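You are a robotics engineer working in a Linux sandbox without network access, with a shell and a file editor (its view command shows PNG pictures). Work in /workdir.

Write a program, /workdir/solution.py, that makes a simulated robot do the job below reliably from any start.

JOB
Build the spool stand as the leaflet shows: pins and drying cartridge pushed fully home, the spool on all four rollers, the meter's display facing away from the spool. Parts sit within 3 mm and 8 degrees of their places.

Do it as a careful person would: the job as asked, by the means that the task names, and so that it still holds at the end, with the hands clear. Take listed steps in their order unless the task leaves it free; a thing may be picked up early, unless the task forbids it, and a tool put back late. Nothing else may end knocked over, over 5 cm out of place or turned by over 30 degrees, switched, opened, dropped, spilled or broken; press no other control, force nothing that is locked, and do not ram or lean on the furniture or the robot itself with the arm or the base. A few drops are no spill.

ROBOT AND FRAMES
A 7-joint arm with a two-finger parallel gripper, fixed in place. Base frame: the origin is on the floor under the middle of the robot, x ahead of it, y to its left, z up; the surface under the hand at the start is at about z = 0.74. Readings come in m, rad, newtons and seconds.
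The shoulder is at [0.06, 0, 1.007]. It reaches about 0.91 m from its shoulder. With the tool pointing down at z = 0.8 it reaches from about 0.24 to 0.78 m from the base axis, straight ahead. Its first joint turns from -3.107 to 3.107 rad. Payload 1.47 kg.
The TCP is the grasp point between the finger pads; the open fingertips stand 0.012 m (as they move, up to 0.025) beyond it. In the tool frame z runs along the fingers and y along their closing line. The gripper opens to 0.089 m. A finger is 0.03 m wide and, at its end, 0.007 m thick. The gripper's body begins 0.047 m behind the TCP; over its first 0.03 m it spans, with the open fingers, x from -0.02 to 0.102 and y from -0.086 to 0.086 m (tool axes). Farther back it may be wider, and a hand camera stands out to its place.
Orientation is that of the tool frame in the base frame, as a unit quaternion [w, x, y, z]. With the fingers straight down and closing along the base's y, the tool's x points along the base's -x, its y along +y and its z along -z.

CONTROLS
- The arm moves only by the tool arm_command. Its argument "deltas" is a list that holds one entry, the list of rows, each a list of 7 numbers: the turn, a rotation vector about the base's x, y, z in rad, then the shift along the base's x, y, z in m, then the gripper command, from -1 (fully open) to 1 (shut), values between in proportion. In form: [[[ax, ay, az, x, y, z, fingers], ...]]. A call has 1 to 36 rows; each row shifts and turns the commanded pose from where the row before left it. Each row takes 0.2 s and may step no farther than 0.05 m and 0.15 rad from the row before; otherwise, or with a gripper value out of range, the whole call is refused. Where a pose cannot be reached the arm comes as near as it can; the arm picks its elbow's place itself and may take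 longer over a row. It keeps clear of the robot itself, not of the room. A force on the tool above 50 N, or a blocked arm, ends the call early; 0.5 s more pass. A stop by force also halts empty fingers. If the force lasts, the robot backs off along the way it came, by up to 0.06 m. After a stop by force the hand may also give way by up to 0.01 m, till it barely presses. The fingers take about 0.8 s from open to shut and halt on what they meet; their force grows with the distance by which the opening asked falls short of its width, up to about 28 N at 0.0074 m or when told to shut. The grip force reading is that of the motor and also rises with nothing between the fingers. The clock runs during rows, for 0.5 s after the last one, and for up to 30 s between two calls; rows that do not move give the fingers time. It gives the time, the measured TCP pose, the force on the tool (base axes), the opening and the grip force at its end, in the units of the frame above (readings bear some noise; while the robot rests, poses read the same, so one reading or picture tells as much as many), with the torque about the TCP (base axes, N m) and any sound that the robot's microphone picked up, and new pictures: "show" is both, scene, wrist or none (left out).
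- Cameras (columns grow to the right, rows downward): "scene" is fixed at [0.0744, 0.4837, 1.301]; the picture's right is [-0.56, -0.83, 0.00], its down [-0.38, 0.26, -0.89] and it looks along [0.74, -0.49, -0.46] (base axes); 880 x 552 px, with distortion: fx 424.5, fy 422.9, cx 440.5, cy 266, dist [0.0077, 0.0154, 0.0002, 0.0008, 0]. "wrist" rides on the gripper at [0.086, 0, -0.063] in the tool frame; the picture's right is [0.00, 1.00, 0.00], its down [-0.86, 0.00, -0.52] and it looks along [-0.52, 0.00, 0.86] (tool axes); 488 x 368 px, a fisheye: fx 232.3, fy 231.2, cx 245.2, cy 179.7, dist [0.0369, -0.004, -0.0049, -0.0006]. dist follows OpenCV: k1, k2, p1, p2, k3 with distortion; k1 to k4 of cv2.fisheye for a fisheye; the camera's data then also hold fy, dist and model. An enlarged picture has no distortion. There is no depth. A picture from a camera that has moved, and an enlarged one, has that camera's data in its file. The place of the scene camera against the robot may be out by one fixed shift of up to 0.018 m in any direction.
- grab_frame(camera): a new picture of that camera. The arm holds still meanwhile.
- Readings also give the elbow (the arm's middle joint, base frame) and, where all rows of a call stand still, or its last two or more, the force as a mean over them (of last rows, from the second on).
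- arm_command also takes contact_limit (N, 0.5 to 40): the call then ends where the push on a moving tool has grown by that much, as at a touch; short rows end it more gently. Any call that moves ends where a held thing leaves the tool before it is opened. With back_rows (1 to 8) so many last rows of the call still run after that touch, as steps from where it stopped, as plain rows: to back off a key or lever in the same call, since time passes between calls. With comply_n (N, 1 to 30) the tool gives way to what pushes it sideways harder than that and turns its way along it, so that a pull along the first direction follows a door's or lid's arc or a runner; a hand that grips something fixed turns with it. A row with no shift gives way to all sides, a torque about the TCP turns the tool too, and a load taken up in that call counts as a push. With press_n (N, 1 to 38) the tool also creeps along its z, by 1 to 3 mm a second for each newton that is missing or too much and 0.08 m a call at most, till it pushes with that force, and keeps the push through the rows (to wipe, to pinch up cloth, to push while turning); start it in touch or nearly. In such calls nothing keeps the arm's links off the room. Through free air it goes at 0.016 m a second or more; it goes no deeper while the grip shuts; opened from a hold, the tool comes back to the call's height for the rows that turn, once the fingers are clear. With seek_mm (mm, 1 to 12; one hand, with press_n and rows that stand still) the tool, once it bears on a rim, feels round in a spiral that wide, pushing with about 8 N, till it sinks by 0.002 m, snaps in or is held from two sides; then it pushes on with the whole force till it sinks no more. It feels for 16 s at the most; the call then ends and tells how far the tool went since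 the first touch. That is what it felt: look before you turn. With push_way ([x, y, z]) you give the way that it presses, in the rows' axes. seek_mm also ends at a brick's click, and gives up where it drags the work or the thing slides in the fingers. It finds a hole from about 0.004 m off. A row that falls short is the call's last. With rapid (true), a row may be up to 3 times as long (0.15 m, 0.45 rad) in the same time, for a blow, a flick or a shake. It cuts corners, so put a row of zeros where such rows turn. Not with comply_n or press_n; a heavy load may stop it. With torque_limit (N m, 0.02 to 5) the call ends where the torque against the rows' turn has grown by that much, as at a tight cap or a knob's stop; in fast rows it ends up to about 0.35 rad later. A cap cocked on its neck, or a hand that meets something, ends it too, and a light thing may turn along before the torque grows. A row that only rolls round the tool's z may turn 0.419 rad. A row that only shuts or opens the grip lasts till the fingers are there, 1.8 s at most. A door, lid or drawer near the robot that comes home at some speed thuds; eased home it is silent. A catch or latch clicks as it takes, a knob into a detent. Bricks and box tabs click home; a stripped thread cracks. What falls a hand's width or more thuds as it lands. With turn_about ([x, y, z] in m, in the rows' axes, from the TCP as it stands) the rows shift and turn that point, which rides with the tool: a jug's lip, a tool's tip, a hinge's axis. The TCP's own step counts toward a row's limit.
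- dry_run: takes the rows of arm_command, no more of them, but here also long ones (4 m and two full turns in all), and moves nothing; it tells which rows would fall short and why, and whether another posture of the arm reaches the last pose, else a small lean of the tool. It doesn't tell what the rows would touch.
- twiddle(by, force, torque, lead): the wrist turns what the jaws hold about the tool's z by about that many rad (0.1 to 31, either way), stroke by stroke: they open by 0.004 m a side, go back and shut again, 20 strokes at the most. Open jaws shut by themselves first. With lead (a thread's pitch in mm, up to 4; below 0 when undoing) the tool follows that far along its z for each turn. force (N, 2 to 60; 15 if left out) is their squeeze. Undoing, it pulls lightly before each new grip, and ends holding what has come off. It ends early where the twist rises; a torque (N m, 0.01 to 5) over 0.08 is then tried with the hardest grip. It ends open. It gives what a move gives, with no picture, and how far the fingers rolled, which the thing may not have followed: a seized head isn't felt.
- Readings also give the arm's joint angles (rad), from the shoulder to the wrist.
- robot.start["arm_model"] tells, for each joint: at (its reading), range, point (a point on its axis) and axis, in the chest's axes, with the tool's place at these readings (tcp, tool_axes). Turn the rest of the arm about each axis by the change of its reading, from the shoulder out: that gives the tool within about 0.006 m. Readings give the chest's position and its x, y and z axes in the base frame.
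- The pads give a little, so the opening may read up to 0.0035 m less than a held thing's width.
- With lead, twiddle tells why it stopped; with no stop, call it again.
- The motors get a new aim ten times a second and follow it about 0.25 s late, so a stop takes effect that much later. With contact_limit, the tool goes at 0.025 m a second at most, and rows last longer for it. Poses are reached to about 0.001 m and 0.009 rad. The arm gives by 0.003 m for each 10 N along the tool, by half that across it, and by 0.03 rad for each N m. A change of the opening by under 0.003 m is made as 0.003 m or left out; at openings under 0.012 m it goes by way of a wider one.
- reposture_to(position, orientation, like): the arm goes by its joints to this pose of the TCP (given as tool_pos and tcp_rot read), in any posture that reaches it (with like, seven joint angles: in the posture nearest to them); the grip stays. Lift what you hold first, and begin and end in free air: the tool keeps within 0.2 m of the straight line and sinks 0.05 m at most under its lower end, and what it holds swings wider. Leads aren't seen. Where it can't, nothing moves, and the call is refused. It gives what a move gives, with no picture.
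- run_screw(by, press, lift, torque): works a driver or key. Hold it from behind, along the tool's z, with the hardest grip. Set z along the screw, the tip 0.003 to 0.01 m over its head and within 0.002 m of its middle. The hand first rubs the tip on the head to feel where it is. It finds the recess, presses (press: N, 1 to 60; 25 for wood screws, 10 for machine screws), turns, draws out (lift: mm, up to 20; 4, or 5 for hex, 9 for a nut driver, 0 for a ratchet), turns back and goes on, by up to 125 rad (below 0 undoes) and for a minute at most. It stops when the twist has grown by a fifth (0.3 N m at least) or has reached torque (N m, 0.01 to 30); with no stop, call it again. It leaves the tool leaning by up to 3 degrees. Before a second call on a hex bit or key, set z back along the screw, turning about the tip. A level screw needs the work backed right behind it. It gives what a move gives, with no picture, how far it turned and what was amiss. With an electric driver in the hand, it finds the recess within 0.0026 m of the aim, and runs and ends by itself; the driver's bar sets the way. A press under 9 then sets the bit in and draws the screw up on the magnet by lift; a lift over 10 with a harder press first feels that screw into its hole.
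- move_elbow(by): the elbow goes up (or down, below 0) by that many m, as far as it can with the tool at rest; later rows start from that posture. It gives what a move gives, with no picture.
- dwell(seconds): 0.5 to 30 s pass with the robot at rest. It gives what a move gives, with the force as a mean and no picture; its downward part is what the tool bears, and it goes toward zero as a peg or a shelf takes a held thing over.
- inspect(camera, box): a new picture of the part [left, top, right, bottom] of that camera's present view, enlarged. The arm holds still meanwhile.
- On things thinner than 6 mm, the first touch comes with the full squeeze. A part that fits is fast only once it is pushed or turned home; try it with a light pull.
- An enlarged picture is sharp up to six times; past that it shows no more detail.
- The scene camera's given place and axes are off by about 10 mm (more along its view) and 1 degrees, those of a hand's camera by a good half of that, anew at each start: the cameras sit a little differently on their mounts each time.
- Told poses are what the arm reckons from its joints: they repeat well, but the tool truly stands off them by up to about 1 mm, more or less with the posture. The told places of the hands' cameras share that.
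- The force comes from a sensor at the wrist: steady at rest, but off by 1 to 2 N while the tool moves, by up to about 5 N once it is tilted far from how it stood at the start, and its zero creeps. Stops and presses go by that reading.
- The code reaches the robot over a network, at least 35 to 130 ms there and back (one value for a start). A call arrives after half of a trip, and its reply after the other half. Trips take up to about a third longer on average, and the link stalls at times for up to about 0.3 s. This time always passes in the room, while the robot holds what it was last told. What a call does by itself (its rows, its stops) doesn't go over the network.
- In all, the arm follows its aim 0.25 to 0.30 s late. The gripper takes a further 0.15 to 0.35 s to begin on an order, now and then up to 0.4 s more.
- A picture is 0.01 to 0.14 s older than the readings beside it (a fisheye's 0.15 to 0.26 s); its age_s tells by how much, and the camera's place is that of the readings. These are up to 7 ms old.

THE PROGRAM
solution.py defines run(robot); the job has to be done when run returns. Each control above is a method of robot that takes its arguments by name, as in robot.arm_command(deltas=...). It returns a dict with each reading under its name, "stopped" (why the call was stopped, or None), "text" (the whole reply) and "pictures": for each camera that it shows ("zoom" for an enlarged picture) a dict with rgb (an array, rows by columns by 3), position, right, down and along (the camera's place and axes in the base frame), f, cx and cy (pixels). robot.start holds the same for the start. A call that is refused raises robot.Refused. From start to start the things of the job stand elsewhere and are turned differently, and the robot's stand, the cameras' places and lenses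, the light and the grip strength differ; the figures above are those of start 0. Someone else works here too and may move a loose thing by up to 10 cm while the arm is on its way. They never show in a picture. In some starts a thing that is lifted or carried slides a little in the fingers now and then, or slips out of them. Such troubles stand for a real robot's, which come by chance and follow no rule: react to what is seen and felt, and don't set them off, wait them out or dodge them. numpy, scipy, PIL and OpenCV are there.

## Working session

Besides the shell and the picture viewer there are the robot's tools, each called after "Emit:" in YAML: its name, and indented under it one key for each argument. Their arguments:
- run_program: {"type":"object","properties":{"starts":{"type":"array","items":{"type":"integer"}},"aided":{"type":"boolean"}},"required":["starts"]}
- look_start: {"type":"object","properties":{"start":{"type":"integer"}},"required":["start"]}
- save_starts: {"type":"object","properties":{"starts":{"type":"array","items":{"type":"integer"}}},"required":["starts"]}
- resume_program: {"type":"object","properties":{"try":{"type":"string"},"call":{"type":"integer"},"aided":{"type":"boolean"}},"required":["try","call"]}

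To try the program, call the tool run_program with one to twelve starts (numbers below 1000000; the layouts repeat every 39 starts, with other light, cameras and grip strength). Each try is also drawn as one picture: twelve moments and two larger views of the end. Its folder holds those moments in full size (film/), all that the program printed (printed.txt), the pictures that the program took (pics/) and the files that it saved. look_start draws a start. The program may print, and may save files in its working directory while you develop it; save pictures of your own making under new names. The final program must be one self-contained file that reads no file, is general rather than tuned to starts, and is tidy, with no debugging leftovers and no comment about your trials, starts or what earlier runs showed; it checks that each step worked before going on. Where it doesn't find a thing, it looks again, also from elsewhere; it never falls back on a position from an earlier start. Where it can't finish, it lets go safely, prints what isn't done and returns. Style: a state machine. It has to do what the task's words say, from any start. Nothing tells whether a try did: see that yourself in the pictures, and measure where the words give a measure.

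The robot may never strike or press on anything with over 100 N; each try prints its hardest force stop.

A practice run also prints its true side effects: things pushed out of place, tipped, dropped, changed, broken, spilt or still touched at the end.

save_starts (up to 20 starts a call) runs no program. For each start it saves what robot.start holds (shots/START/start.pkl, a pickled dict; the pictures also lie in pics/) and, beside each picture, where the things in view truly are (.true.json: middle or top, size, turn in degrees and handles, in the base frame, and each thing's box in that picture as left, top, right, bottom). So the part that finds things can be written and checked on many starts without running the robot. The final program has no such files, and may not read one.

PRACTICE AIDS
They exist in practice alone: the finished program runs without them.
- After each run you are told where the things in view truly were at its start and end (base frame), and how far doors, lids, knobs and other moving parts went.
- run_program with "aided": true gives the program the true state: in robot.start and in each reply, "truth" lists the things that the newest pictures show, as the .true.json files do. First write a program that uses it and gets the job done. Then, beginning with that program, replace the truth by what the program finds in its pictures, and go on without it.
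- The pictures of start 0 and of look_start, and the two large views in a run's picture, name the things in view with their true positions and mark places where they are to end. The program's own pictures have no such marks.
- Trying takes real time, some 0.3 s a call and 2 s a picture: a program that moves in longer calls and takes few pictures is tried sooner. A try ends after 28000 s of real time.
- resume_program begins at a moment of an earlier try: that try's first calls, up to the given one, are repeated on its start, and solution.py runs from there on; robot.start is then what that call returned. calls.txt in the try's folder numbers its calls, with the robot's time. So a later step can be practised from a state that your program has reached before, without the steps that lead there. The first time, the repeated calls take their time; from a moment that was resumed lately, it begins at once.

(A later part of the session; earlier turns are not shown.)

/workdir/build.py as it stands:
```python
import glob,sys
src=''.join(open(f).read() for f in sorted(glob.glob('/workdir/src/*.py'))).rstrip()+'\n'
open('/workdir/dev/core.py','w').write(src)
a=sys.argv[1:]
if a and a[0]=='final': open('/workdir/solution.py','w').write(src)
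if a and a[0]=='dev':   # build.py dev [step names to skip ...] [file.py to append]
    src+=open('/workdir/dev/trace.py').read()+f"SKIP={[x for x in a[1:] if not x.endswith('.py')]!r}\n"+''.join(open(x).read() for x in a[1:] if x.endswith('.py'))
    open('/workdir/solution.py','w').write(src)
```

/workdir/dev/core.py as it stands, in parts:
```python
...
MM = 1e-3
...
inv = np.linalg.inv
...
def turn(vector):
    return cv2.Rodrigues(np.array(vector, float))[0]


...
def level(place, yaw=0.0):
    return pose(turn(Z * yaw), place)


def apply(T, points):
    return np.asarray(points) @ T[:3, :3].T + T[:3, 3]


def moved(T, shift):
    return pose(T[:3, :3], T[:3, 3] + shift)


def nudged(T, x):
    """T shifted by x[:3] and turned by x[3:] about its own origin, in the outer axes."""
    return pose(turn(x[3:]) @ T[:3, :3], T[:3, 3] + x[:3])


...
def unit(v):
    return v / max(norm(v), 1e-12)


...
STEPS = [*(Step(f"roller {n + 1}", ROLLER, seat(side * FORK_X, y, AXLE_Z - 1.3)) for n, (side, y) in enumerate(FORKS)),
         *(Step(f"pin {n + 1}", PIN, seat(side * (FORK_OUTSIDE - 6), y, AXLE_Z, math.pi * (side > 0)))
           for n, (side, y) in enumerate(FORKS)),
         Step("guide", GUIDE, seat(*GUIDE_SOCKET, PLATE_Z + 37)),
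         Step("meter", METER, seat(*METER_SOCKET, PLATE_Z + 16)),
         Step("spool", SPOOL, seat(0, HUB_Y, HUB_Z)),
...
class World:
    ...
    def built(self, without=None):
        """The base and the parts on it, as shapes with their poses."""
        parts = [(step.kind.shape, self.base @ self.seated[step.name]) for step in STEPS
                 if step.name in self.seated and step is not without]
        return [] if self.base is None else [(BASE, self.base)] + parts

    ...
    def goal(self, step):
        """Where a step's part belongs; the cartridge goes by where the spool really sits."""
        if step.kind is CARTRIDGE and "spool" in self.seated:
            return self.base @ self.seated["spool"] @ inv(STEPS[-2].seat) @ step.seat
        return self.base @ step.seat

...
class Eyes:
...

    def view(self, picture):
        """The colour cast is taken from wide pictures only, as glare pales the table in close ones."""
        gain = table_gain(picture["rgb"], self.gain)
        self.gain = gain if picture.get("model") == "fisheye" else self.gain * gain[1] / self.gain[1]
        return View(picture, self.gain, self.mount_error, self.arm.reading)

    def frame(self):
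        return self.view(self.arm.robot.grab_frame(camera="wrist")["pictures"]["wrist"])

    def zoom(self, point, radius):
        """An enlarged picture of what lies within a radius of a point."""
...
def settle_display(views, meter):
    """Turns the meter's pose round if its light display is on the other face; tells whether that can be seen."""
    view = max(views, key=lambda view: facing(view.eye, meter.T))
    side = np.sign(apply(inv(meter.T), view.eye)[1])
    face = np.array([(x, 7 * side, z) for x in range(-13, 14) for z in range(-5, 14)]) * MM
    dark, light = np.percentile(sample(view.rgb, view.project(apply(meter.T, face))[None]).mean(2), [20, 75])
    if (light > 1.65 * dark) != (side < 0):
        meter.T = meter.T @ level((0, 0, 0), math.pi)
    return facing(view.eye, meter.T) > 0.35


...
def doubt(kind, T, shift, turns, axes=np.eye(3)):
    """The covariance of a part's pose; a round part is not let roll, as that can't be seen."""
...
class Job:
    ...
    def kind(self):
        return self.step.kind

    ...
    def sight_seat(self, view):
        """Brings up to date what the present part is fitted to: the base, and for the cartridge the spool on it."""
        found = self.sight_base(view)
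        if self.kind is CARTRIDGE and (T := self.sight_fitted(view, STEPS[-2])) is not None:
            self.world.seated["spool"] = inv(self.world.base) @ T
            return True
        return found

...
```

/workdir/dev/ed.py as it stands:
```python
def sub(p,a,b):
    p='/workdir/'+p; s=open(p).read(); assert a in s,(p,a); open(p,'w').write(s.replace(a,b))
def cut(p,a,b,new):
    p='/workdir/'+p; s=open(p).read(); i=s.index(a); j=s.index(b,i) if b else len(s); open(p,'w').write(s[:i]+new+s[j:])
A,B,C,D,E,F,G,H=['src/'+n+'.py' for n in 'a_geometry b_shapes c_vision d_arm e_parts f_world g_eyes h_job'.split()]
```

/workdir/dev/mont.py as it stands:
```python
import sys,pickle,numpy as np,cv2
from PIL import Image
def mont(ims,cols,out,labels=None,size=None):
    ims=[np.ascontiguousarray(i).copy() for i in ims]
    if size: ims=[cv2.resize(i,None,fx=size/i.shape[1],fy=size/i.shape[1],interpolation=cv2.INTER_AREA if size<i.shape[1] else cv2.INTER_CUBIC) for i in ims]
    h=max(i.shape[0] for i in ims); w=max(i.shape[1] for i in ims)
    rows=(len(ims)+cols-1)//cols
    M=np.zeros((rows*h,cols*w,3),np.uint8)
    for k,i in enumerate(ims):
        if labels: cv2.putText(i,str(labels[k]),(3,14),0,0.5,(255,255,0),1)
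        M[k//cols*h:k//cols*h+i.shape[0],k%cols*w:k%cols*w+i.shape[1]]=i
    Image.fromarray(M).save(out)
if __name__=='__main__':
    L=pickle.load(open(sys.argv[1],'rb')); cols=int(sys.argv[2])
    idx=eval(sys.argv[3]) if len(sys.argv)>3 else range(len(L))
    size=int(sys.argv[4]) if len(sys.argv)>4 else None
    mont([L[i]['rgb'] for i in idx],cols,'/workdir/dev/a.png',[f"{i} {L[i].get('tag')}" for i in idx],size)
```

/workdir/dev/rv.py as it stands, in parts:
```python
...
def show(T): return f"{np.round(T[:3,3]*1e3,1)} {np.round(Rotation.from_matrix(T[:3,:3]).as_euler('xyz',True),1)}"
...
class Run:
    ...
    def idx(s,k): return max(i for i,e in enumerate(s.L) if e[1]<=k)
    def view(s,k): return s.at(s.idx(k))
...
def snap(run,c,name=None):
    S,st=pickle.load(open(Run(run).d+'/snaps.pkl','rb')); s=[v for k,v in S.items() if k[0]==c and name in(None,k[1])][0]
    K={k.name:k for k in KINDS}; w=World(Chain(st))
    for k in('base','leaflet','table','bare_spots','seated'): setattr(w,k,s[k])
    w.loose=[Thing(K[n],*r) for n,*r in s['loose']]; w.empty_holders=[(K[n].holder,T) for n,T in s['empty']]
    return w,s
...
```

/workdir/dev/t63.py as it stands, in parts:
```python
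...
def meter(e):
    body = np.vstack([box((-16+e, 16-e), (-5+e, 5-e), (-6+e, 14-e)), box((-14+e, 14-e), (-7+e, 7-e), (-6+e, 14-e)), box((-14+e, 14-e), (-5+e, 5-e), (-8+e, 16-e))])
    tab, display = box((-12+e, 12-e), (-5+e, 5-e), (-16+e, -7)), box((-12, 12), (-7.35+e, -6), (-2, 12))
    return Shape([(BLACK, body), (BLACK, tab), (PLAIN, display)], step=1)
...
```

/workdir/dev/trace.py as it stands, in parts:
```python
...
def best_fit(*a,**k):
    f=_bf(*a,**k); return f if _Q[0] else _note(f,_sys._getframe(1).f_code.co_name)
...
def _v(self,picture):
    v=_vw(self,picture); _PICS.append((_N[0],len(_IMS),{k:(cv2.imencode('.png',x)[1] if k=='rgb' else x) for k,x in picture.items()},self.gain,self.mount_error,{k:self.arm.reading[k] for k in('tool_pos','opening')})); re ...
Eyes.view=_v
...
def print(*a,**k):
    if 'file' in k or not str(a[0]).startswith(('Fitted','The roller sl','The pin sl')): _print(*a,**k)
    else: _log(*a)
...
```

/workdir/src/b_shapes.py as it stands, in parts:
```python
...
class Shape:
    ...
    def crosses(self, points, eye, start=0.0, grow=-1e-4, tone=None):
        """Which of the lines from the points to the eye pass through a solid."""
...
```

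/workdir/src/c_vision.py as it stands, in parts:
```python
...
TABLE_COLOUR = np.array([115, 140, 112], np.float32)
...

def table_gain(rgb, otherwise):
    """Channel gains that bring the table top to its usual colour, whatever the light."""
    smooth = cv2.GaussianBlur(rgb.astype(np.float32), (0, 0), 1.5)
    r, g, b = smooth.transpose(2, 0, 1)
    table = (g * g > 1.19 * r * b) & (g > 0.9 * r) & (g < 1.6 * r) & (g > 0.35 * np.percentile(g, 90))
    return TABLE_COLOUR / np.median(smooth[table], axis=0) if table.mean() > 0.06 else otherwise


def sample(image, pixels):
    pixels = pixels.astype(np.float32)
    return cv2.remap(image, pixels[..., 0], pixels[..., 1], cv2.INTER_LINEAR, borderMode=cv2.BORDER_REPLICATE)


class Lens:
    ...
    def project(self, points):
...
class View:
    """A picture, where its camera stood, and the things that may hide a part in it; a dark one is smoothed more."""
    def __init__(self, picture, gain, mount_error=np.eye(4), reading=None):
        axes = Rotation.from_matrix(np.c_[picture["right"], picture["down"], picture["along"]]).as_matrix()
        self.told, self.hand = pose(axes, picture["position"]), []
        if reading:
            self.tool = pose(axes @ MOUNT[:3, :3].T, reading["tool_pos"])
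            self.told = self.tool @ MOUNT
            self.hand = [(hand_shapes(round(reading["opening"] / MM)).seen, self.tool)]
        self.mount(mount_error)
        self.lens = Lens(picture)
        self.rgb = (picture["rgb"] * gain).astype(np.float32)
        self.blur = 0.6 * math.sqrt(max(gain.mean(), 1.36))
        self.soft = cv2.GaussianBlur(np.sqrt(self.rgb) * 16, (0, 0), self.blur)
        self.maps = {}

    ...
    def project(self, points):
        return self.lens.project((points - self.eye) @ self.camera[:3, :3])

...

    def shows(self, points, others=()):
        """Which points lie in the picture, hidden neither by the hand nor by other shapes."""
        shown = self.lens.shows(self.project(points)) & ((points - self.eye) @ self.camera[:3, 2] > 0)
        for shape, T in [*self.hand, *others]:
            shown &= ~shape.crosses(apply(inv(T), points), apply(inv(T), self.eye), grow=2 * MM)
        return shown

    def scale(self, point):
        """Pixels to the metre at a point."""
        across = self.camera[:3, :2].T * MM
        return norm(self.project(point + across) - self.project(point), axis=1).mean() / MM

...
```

```bash
cd /workdir; cat > dev/e1.py <<'EOF'
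from ed import *
# colour gain of close pictures
sub(C,'''def table_gain(rgb, otherwise):
    """Channel gains that bring the table top to its usual colour, whatever the light."""
''','''def table_gain(rgb, otherwise, darkest=0):
    """Channel gains that bring the table top to its usual colour, whatever the light."""
''')
sub(C,'''    table = (g * g > 1.19 * r * b) & (g > 0.9 * r) & (g < 1.6 * r) & (g > 0.35 * np.percentile(g, 90))
''','''    table = (g * g > 1.19 * r * b) & (g > 0.9 * r) & (g < 1.6 * r) & (g > max(darkest, 0.35 * np.percentile(g, 90)))
''')
cut(G,'    def view(self, picture):','    def frame(self):','''    def view(self, picture):
        """The colour cast is taken from wide pictures only, as glare pales the table in close ones."""
        if picture.get("model") == "fisheye":
            gain = self.gain = table_gain(picture["rgb"], self.gain)
        else:
            green = table_gain(picture["rgb"], self.gain, 0.6 * TABLE_COLOUR[1] / self.gain[1])[1]
            gain = self.gain * green / self.gain[1]
        return View(picture, gain, self.mount_error, self.arm.reading)

''')
sub(C,'''        self.rgb = (picture["rgb"] * gain).astype(np.float32)
''','''        self.rgb = (picture["rgb"] * gain).astype(np.float32)
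''')
sub('dev/trace.py','''for k,x in picture.items()},self.gain,self.mount_error''','''for k,x in picture.items()},v.rgb.sum((0,1))/np.maximum(picture['rgb'].sum((0,1)),1).astype(np.float32),self.mount_error''')
# display
sub(G,'''    dark, light = np.percentile(sample(view.rgb, view.project(apply(meter.T, face))[None]).mean(2), [20, 75])
    if (light > 1.65 * dark) != (side < 0):
''','''    grey = cv2.GaussianBlur(view.rgb.mean(2), (0, 0), 2 * view.blur) + 10
    dark, light = np.percentile(sample(grey, view.project(apply(meter.T, face))[None]), [20, 75])
    if (light > 1.45 * dark) != (side < 0):
''')
# hand only hides for colourless parts
cut(C,'    def shows(self, points, others=()):','    def scale(self, point):','''    def covered(self, points, solids):
        """Which points lie behind one of some shapes."""
        covered = np.zeros(len(points), bool)
        for shape, T in solids:
            covered |= shape.crosses(apply(inv(T), points), apply(inv(T), self.eye), grow=2 * MM)
        return covered

    def shows(self, points, others=()):
        """Which points lie in the picture, hidden neither by the hand nor by other shapes."""
        ahead = (points - self.eye) @ self.camera[:3, 2] > 0
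        return self.lens.shows(self.project(points)) & ahead & ~self.covered(points, [*self.hand, *others])

''')
EOF
PYTHONPATH=dev python3 dev/e1.py; python3 build.py; cd dev; cat > t75.py <<'EOF'
from rv import *
import os,core
class J(Job):
    def __init__(s,w,step,held): s.world,s.step,s.held=w,step,held
def regain(R,i):
    c,n,p,g,m,r=R.L[i]; p=dict(p); p['rgb']=cv2.imdecode(p['rgb'],1)
    wide=[e[3] for e in R.L[:i] if e[2].get('model')=='fisheye'][-1]
    if p.get('model')!='fisheye': g=wide*table_gain(p['rgb'],wide,.6*140/wide[1])[1]/wide[1]
    return View(p,g,m,r),g[1]/wide[1]
def sighted(w,view,sags,lip):
    step=STEPS[-1]; kind,goal=step.kind,w.goal(step); way=goal[:3,0]
    guesses=[moved(goal,-way*s) for s in np.arange(0,kind.entry,.006)]
    side=unit(np.cross(way,Z)); out=list(guesses)
    for T in guesses:
        short=(goal-T)[:3,3]@way
        for sag in sags(short):
            pivot=(apply(goal,[-.0105,0,-.025])-T[:3,3])*lip
            out.append(nudged(T,np.r_[pivot-turn(side*sag)@pivot,side*sag]))
    fit=best_fit([view],kind.shape,out,doubt(kind,goal,[4,1,1],1.5,goal[:3,:3]),.004,w.built(step),keep=2+len(out)//7)
    return fit,(goal-fit.T)[:3,3]@way*1e3
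if __name__=='__main__':
  for run,ks in (('047_start401',(262,266)),('047_start408',(228,231,234,248,254))):
    R=Run(run); w,s=snap(run,422 if '401' in run else 382,'check'); ims=[]
    for k in ks:
        v,_=regain(R,R.idx(k)); j=J(w,STEPS[-1],None); j.sight_seat(v)
        for sags,lip in ((lambda s:(.05,.1),0),(lambda s:(.05,.1,.15,.2,.25),1)):
            f,short=sighted(w,v,sags,lip); print(run,k,lip,show(f.T),'short %.1f s%.2f c%.2f'%(short,f.sharp,f.colour))
EOF
python3 t75.py
```

```text
047_start401 262 0 [370.  388.1 852.7] [   0.    -6.8 -174.7] short 24.8 s0.37 c0.39
047_start401 262 1 [369.2 388.  851. ] [   0.   -11.5 -175.1] short 24.0 s0.83 c0.46
047_start401 266 0 [368.8 388.4 852.4] [   0.    -6.  -173.9] short 23.1 s0.48 c0.33
047_start401 266 1 [368.8 388.  851.7] [   0.   -11.6 -175.2] short 23.1 s0.96 c0.39
047_start408 228 0 [265.8 486.6 854.2] [ -0.   -4.1 -45.4] short 19.4 s0.84 c0.38
047_start408 228 1 [266.  486.4 853.9] [  0.   -3.7 -45.4] short 19.1 s0.84 c0.37
047_start408 231 0 [278.1 473.7 853.4] [ -0.   -2.9 -44.9] short 0.3 s0.36 c0.34
047_start408 231 1 [278.1 473.7 853.9] [ -0.   -2.9 -44.9] short 0.3 s0.37 c0.34
047_start408 234 0 [278.2 472.3 853.6] [ -0.    0.7 -45. ] short -0.2 s0.71 c0.37
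047_start408 234 1 [278.2 472.3 853.6] [ -0.    0.7 -45. ] short -0.2 s0.71 c0.37
047_start408 248 0 [277.7 472.4 853. ] [  0.   -2.5 -44.6] short 0.2 s0.63 c0.32
047_start408 248 1 [277.5 472.7 853.5] [  0.   -2.6 -44.5] short 0.6 s0.64 c0.32
047_start408 254 0 [278.8 473.3 852.9] [  0.    0.9 -44.5] short -0.1 s0.67 c0.30
047_start408 254 1 [278.8 473.3 852.9] [  0.    0.9 -44.5] short -0.1 s0.67 c0.30
```

```bash
cd /workdir/dev; cat > t76.py <<'EOF'
from t75 import *
neg=[];pos=[];G=[]
sg=lambda s:np.arange(.05,.06+7*s,.05)
for d in sorted(glob.glob('/workdir/runs/04[27]*')):
    name=os.path.basename(d); R=Run(name); S,st=pickle.load(open(d+'/snaps.pkl','rb')); keys=list(S)
    for i,k in enumerate(keys[:-1]):
        if k[1]=='check' and S[k]['step']=='spool' and keys[i+1][1]=='choose':
            w,s=snap(name,keys[i+1][0],'choose')
            ids=[j for j,e in enumerate(R.L) if k[0]<e[0]<=keys[i+1][0]]
            if 'spool' in w.seated: neg+=[sighted(w,regain(R,j)[0],sg,1)[0] for j in ids]
        if k[1]=='review' :
            w,s=snap(name,k[0],'review'); j0=[x for x in keys[:i] if x[1]=='check'][-1][0]
            for j,e in enumerate(R.L):
                if j0<e[0]<=keys[i+1][0]:
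                    v,g=regain(R,j); G.append(g); J(w,STEPS[-1],None).sight_seat(v); f,short=sighted(w,v,sg,1)
                    if f.seen>.2: pos.append((f,short)); 
                    # the same view, no cartridge assumed on the other side: a negative
                    w2,_=snap(name,k[0],'review'); w2.base=w.base; w2.seated['spool']=w.seated['spool']@level((0,0,0),math.pi)
                    f2=sighted(w2,v,sg,1)[0]
                    if f2.seen>.2: neg.append(f2)
print('neg',sorted((round(float(f.score),2),round(float(f.sharp),2),round(float(f.seen),1)) for f in neg)[-14:],len(neg))
print('pos',sorted((round(float(f.score),2),round(float(f.sharp),2),round(float(f.seen),1),round(float(s),1)) for f,s in pos)[:20],len(pos)); print(np.round(sorted(G),2))
EOF
python3 t76.py
```

```text
neg [(0.33, 0.27, 0.9), (0.34, 0.2, 0.5), (0.34, 0.33, 0.7), (0.34, 0.34, 0.7), (0.34, 0.34, 0.8), (0.37, 0.37, 0.7), (0.37, 0.37, 0.7), (0.38, 0.36, 0.9), (0.39, 0.39, 0.2), (0.39, 0.39, 0.2), (0.4, 0.24, 0.5), (0.41, 0.38, 0.7), (0.41, 0.41, 0.2), (0.48, 0.48, 0.7)] 54
pos [(0.8, 0.64, 0.7, 0.6), (0.82, 0.67, 0.7, -0.1), (0.89, 0.71, 0.7, -0.2), (1.02, 0.95, 0.7, 0.6), (1.04, 0.93, 0.7, 0.6), (1.07, 0.95, 0.7, 0.4), (1.08, 0.94, 0.7, 0.4), (1.08, 0.95, 0.7, 0.5), (1.09, 0.92, 0.7, 0.6), (1.1, 0.96, 0.8, 0.1), (1.11, 0.93, 0.7, 0.5), (1.11, 0.94, 0.7, -0.5), (1.12, 0.95, 0.7, -0.4), (1.13, 0.93, 0.7, -0.1), (1.13, 0.95, 0.7, 0.6), (1.14, 0.95, 0.7, -0.1), (1.14, 0.95, 0.7, 0.5), (1.15, 0.91, 0.7, -0.7), (1.15, 0.93, 0.7, 0.5), (1.17, 0.95, 0.7, 0.5)] 22
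[0.84 0.86 0.88 0.89 0.91 0.92 0.92 0.92 0.93 0.93 0.94 0.94 0.94 0.94 0.96 0.96 0.96 0.96 0.96 0.97 0.98 0.98 0.98 0.99 0.99 0.99 0.99 0.99 1.   1.   1.   1.   1.01
 1.01 1.02 1.02 1.02 1.03 1.03 1.03 1.03 1.04 1.04 1.04 1.04 1.05 1.05 1.07 1.08 1.08 1.09 1.1  1.11 1.11 1.12 1.12 1.15 1.16 1.16 1.2 ]
```

```bash
cd /workdir/dev; cat > t77.py <<'EOF'
from rv import *
import re,os
for d in sorted(g for a in sys.argv[1:] for g in glob.glob('/workdir/runs/%s*'%a)):
    L=open(d+'/trace.txt').read().split('\n== ')
    for i,b in enumerate(L):
        if b.startswith('slide_in cart'):
            ls=b.split('\n'); mv=[l for l in ls if re.match(r'\s+c\d+',l)]
            F=[np.array(re.findall(r'\[([^\]]*)\]',l)[2].split(','),float) for l in mv]; P_=[np.array(re.findall(r'\[([^\]]*)\]',l)[0].split(),float) for l in mv]
            way=unit((P_[1]-P_[0])*[1,1,0]); R=np.array([way,np.cross(Z,way),Z])
            print(os.path.basename(d)[4:],'%.0f'%((P_[-1]-P_[0])@way),*[(R@(f-F[0])).round(1) for f in F[1:]],L[i+1].split()[0],sum(x.startswith('press_home cart') for x in L))
EOF
python3 t77.py 036 042 047 | sed 's/  */ /g; s/\[ /[/g'
```

```text
start123 44 [-0.1 0.1 0. ] [-0.1 0.7 -1. ] [-0.1 0.4 -1.7] [-1.1 0.3 -0.1] release 1
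start140 43 [0.3 -0.4 -1.2] [-0.2 -0.4 0.1] [0.3 -0.4 -0.1] [-0.6 -0.4 -0.8] release 1
start141 44 [-0.3 -0.1 -0.7] [-0.2 0.2 0. ] [-0. -0.4 -0.3] [-1. -0.3 0.4] release 1
start142 41 [-0.2 0.1 -0.1] [-1.6 -0.2 1.7] [-1.2 -0.4 1.2] [-2. -0.9 2. ] release 1
start143 42 [-0.4 0.3 -0.2] [-0.4 0.4 0.2] [-0.5 0.1 -0.6] [-0.9 -0.3 -0.4] release 1
start146 31 [-1.1 -0.2 -0.6] [-2.1 -0.6 1.8] [-1.6 -0.5 1.3] release 3
start147 28 [-0.8 0.6 -0.7] [-1.8 0.1 1. ] [-1.4 1. 1.1] release 2
start148 42 [-0.2 0.4 -0.4] [-0.2 0.2 -0.1] [0.1 -0. 0.2] [-0.8 0.2 -0.1] release 1
start151 43 [0.4 0.5 -0.8] [0.1 0. -0.1] [0.5 0.4 -0.2] [-0.5 0.1 0. ] release 1
start152 40 [0.2 -0.2 -1.7] [-1.4 -0.6 0.8] [-2.3 -0.5 2.1] [-5.4 -0.5 3.5] release 1
start146 -7 [0.1 0.3 0.6] [0.4 0.3 0.1] carry 0
start155 43 [-0.4 -0.2 0.1] [-0.1 -0.6 -0.9] [-0.4 -0.2 -0.2] [-0.5 -0.7 -0.8] release 1
start259 43 [0. -0.3 -0.2] [-0.2 0.1 -0.1] [0. 0.1 0. ] [-0.7 0.1 -0.2] release 1
start313 43 [-0.5 -0.4 0.1] [-1.6 -0.8 1. ] [-1.9 -1.5 0.6] [-2.1 -1.8 1.9] release 1
start314 44 [0.4 0.3 0.1] [0.3 0.3 0. ] [0.3 0.1 0. ] [-0.3 -0.4 -0.3] release 1
start316 43 [-0.4 0.1 0. ] [-0.4 0.5 -1.3] [-0.1 0.3 -0.8] [-0.8 -0.1 0.2] release 1
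start319 43 [-0.1 0.1 -0.1] [-0.2 -0.2 -0.9] [-0.2 0.1 -2.1] [-2.2 0.1 0.4] release 1
start321 44 [-0.5 -0.5 -0.1] [0.3 -0.3 -0.1] [0.1 -0.4 -0.6] [-0.2 0. -0.5] release 1
start324 45 [-0. 0.4 -1.6] [-0. 0.1 -1.7] [0. -0.7 -0.9] [-1.6 0. 0.4] release 1
start327 36 [-0.4 0.5 -0.1] [-2.1 0. 1.4] [-5.4 0.3 3.2] release 1
start344 41 [0. -0.6 -0.2] [-0.1 -0.8 -0.6] [0.2 -1.5 -0.8] [-3.9 0.3 2.1] release 1
start146 31 [-0.4 -0.1 -0.8] [-1.7 -0.2 1. ] [-0.6 -0.7 0.5] release 1
start400 42 [-0.2 -0. 0. ] [-0.3 -0.2 -0.1] [-0.1 -0.1 0.1] [-0.6 -0.2 0. ] release 1
start401 26 [-0.8 -0. -1.2] [-0.2 -0.2 -1.1] release 0
start402 44 [-0.2 -0.5 -0.4] [-0.2 -1. -0.4] [0.2 -0.4 -0.4] [-0.7 -0.8 -0.4] release 1
start403 43 [-0.5 0.2 -0.1] [-2.1 1.3 1.2] [-2. 0.2 1.1] [-2.7 0.8 0.9] release 1
start406 39 [0.1 0.6 -1.3] [-1.7 -0.3 0.7] [-4.4 0.9 2.5] [-7. 1.3 5.8] release 1
start407 38 [0.2 0.1 -0.9] [-1.5 0.6 1.2] [-3.9 1.9 3. ] [0.1 -0. -1.8] release 1
start408 32 [0.2 -0.2 -1.5] [-1.6 -0.3 1. ] [-0.9 -0.2 1.1] release 1
start409 41 [-0.3 -0.5 -1. ] [-2. 0. 1.3] [-2.2 -0.5 1.2] [-4.6 1.2 2.5] release 1
```

```bash
cd /workdir && ls && wc -l src/*.py
```

```text
build.py
dev
pics
runs
shots
solution.py
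src
start0
   112 src/a_geometry.py
   209 src/b_shapes.py
   321 src/c_vision.py
   162 src/d_arm.py
   134 src/e_parts.py
   354 src/f_world.py
   203 src/g_eyes.py
   546 src/h_job.py
  2041 total
```

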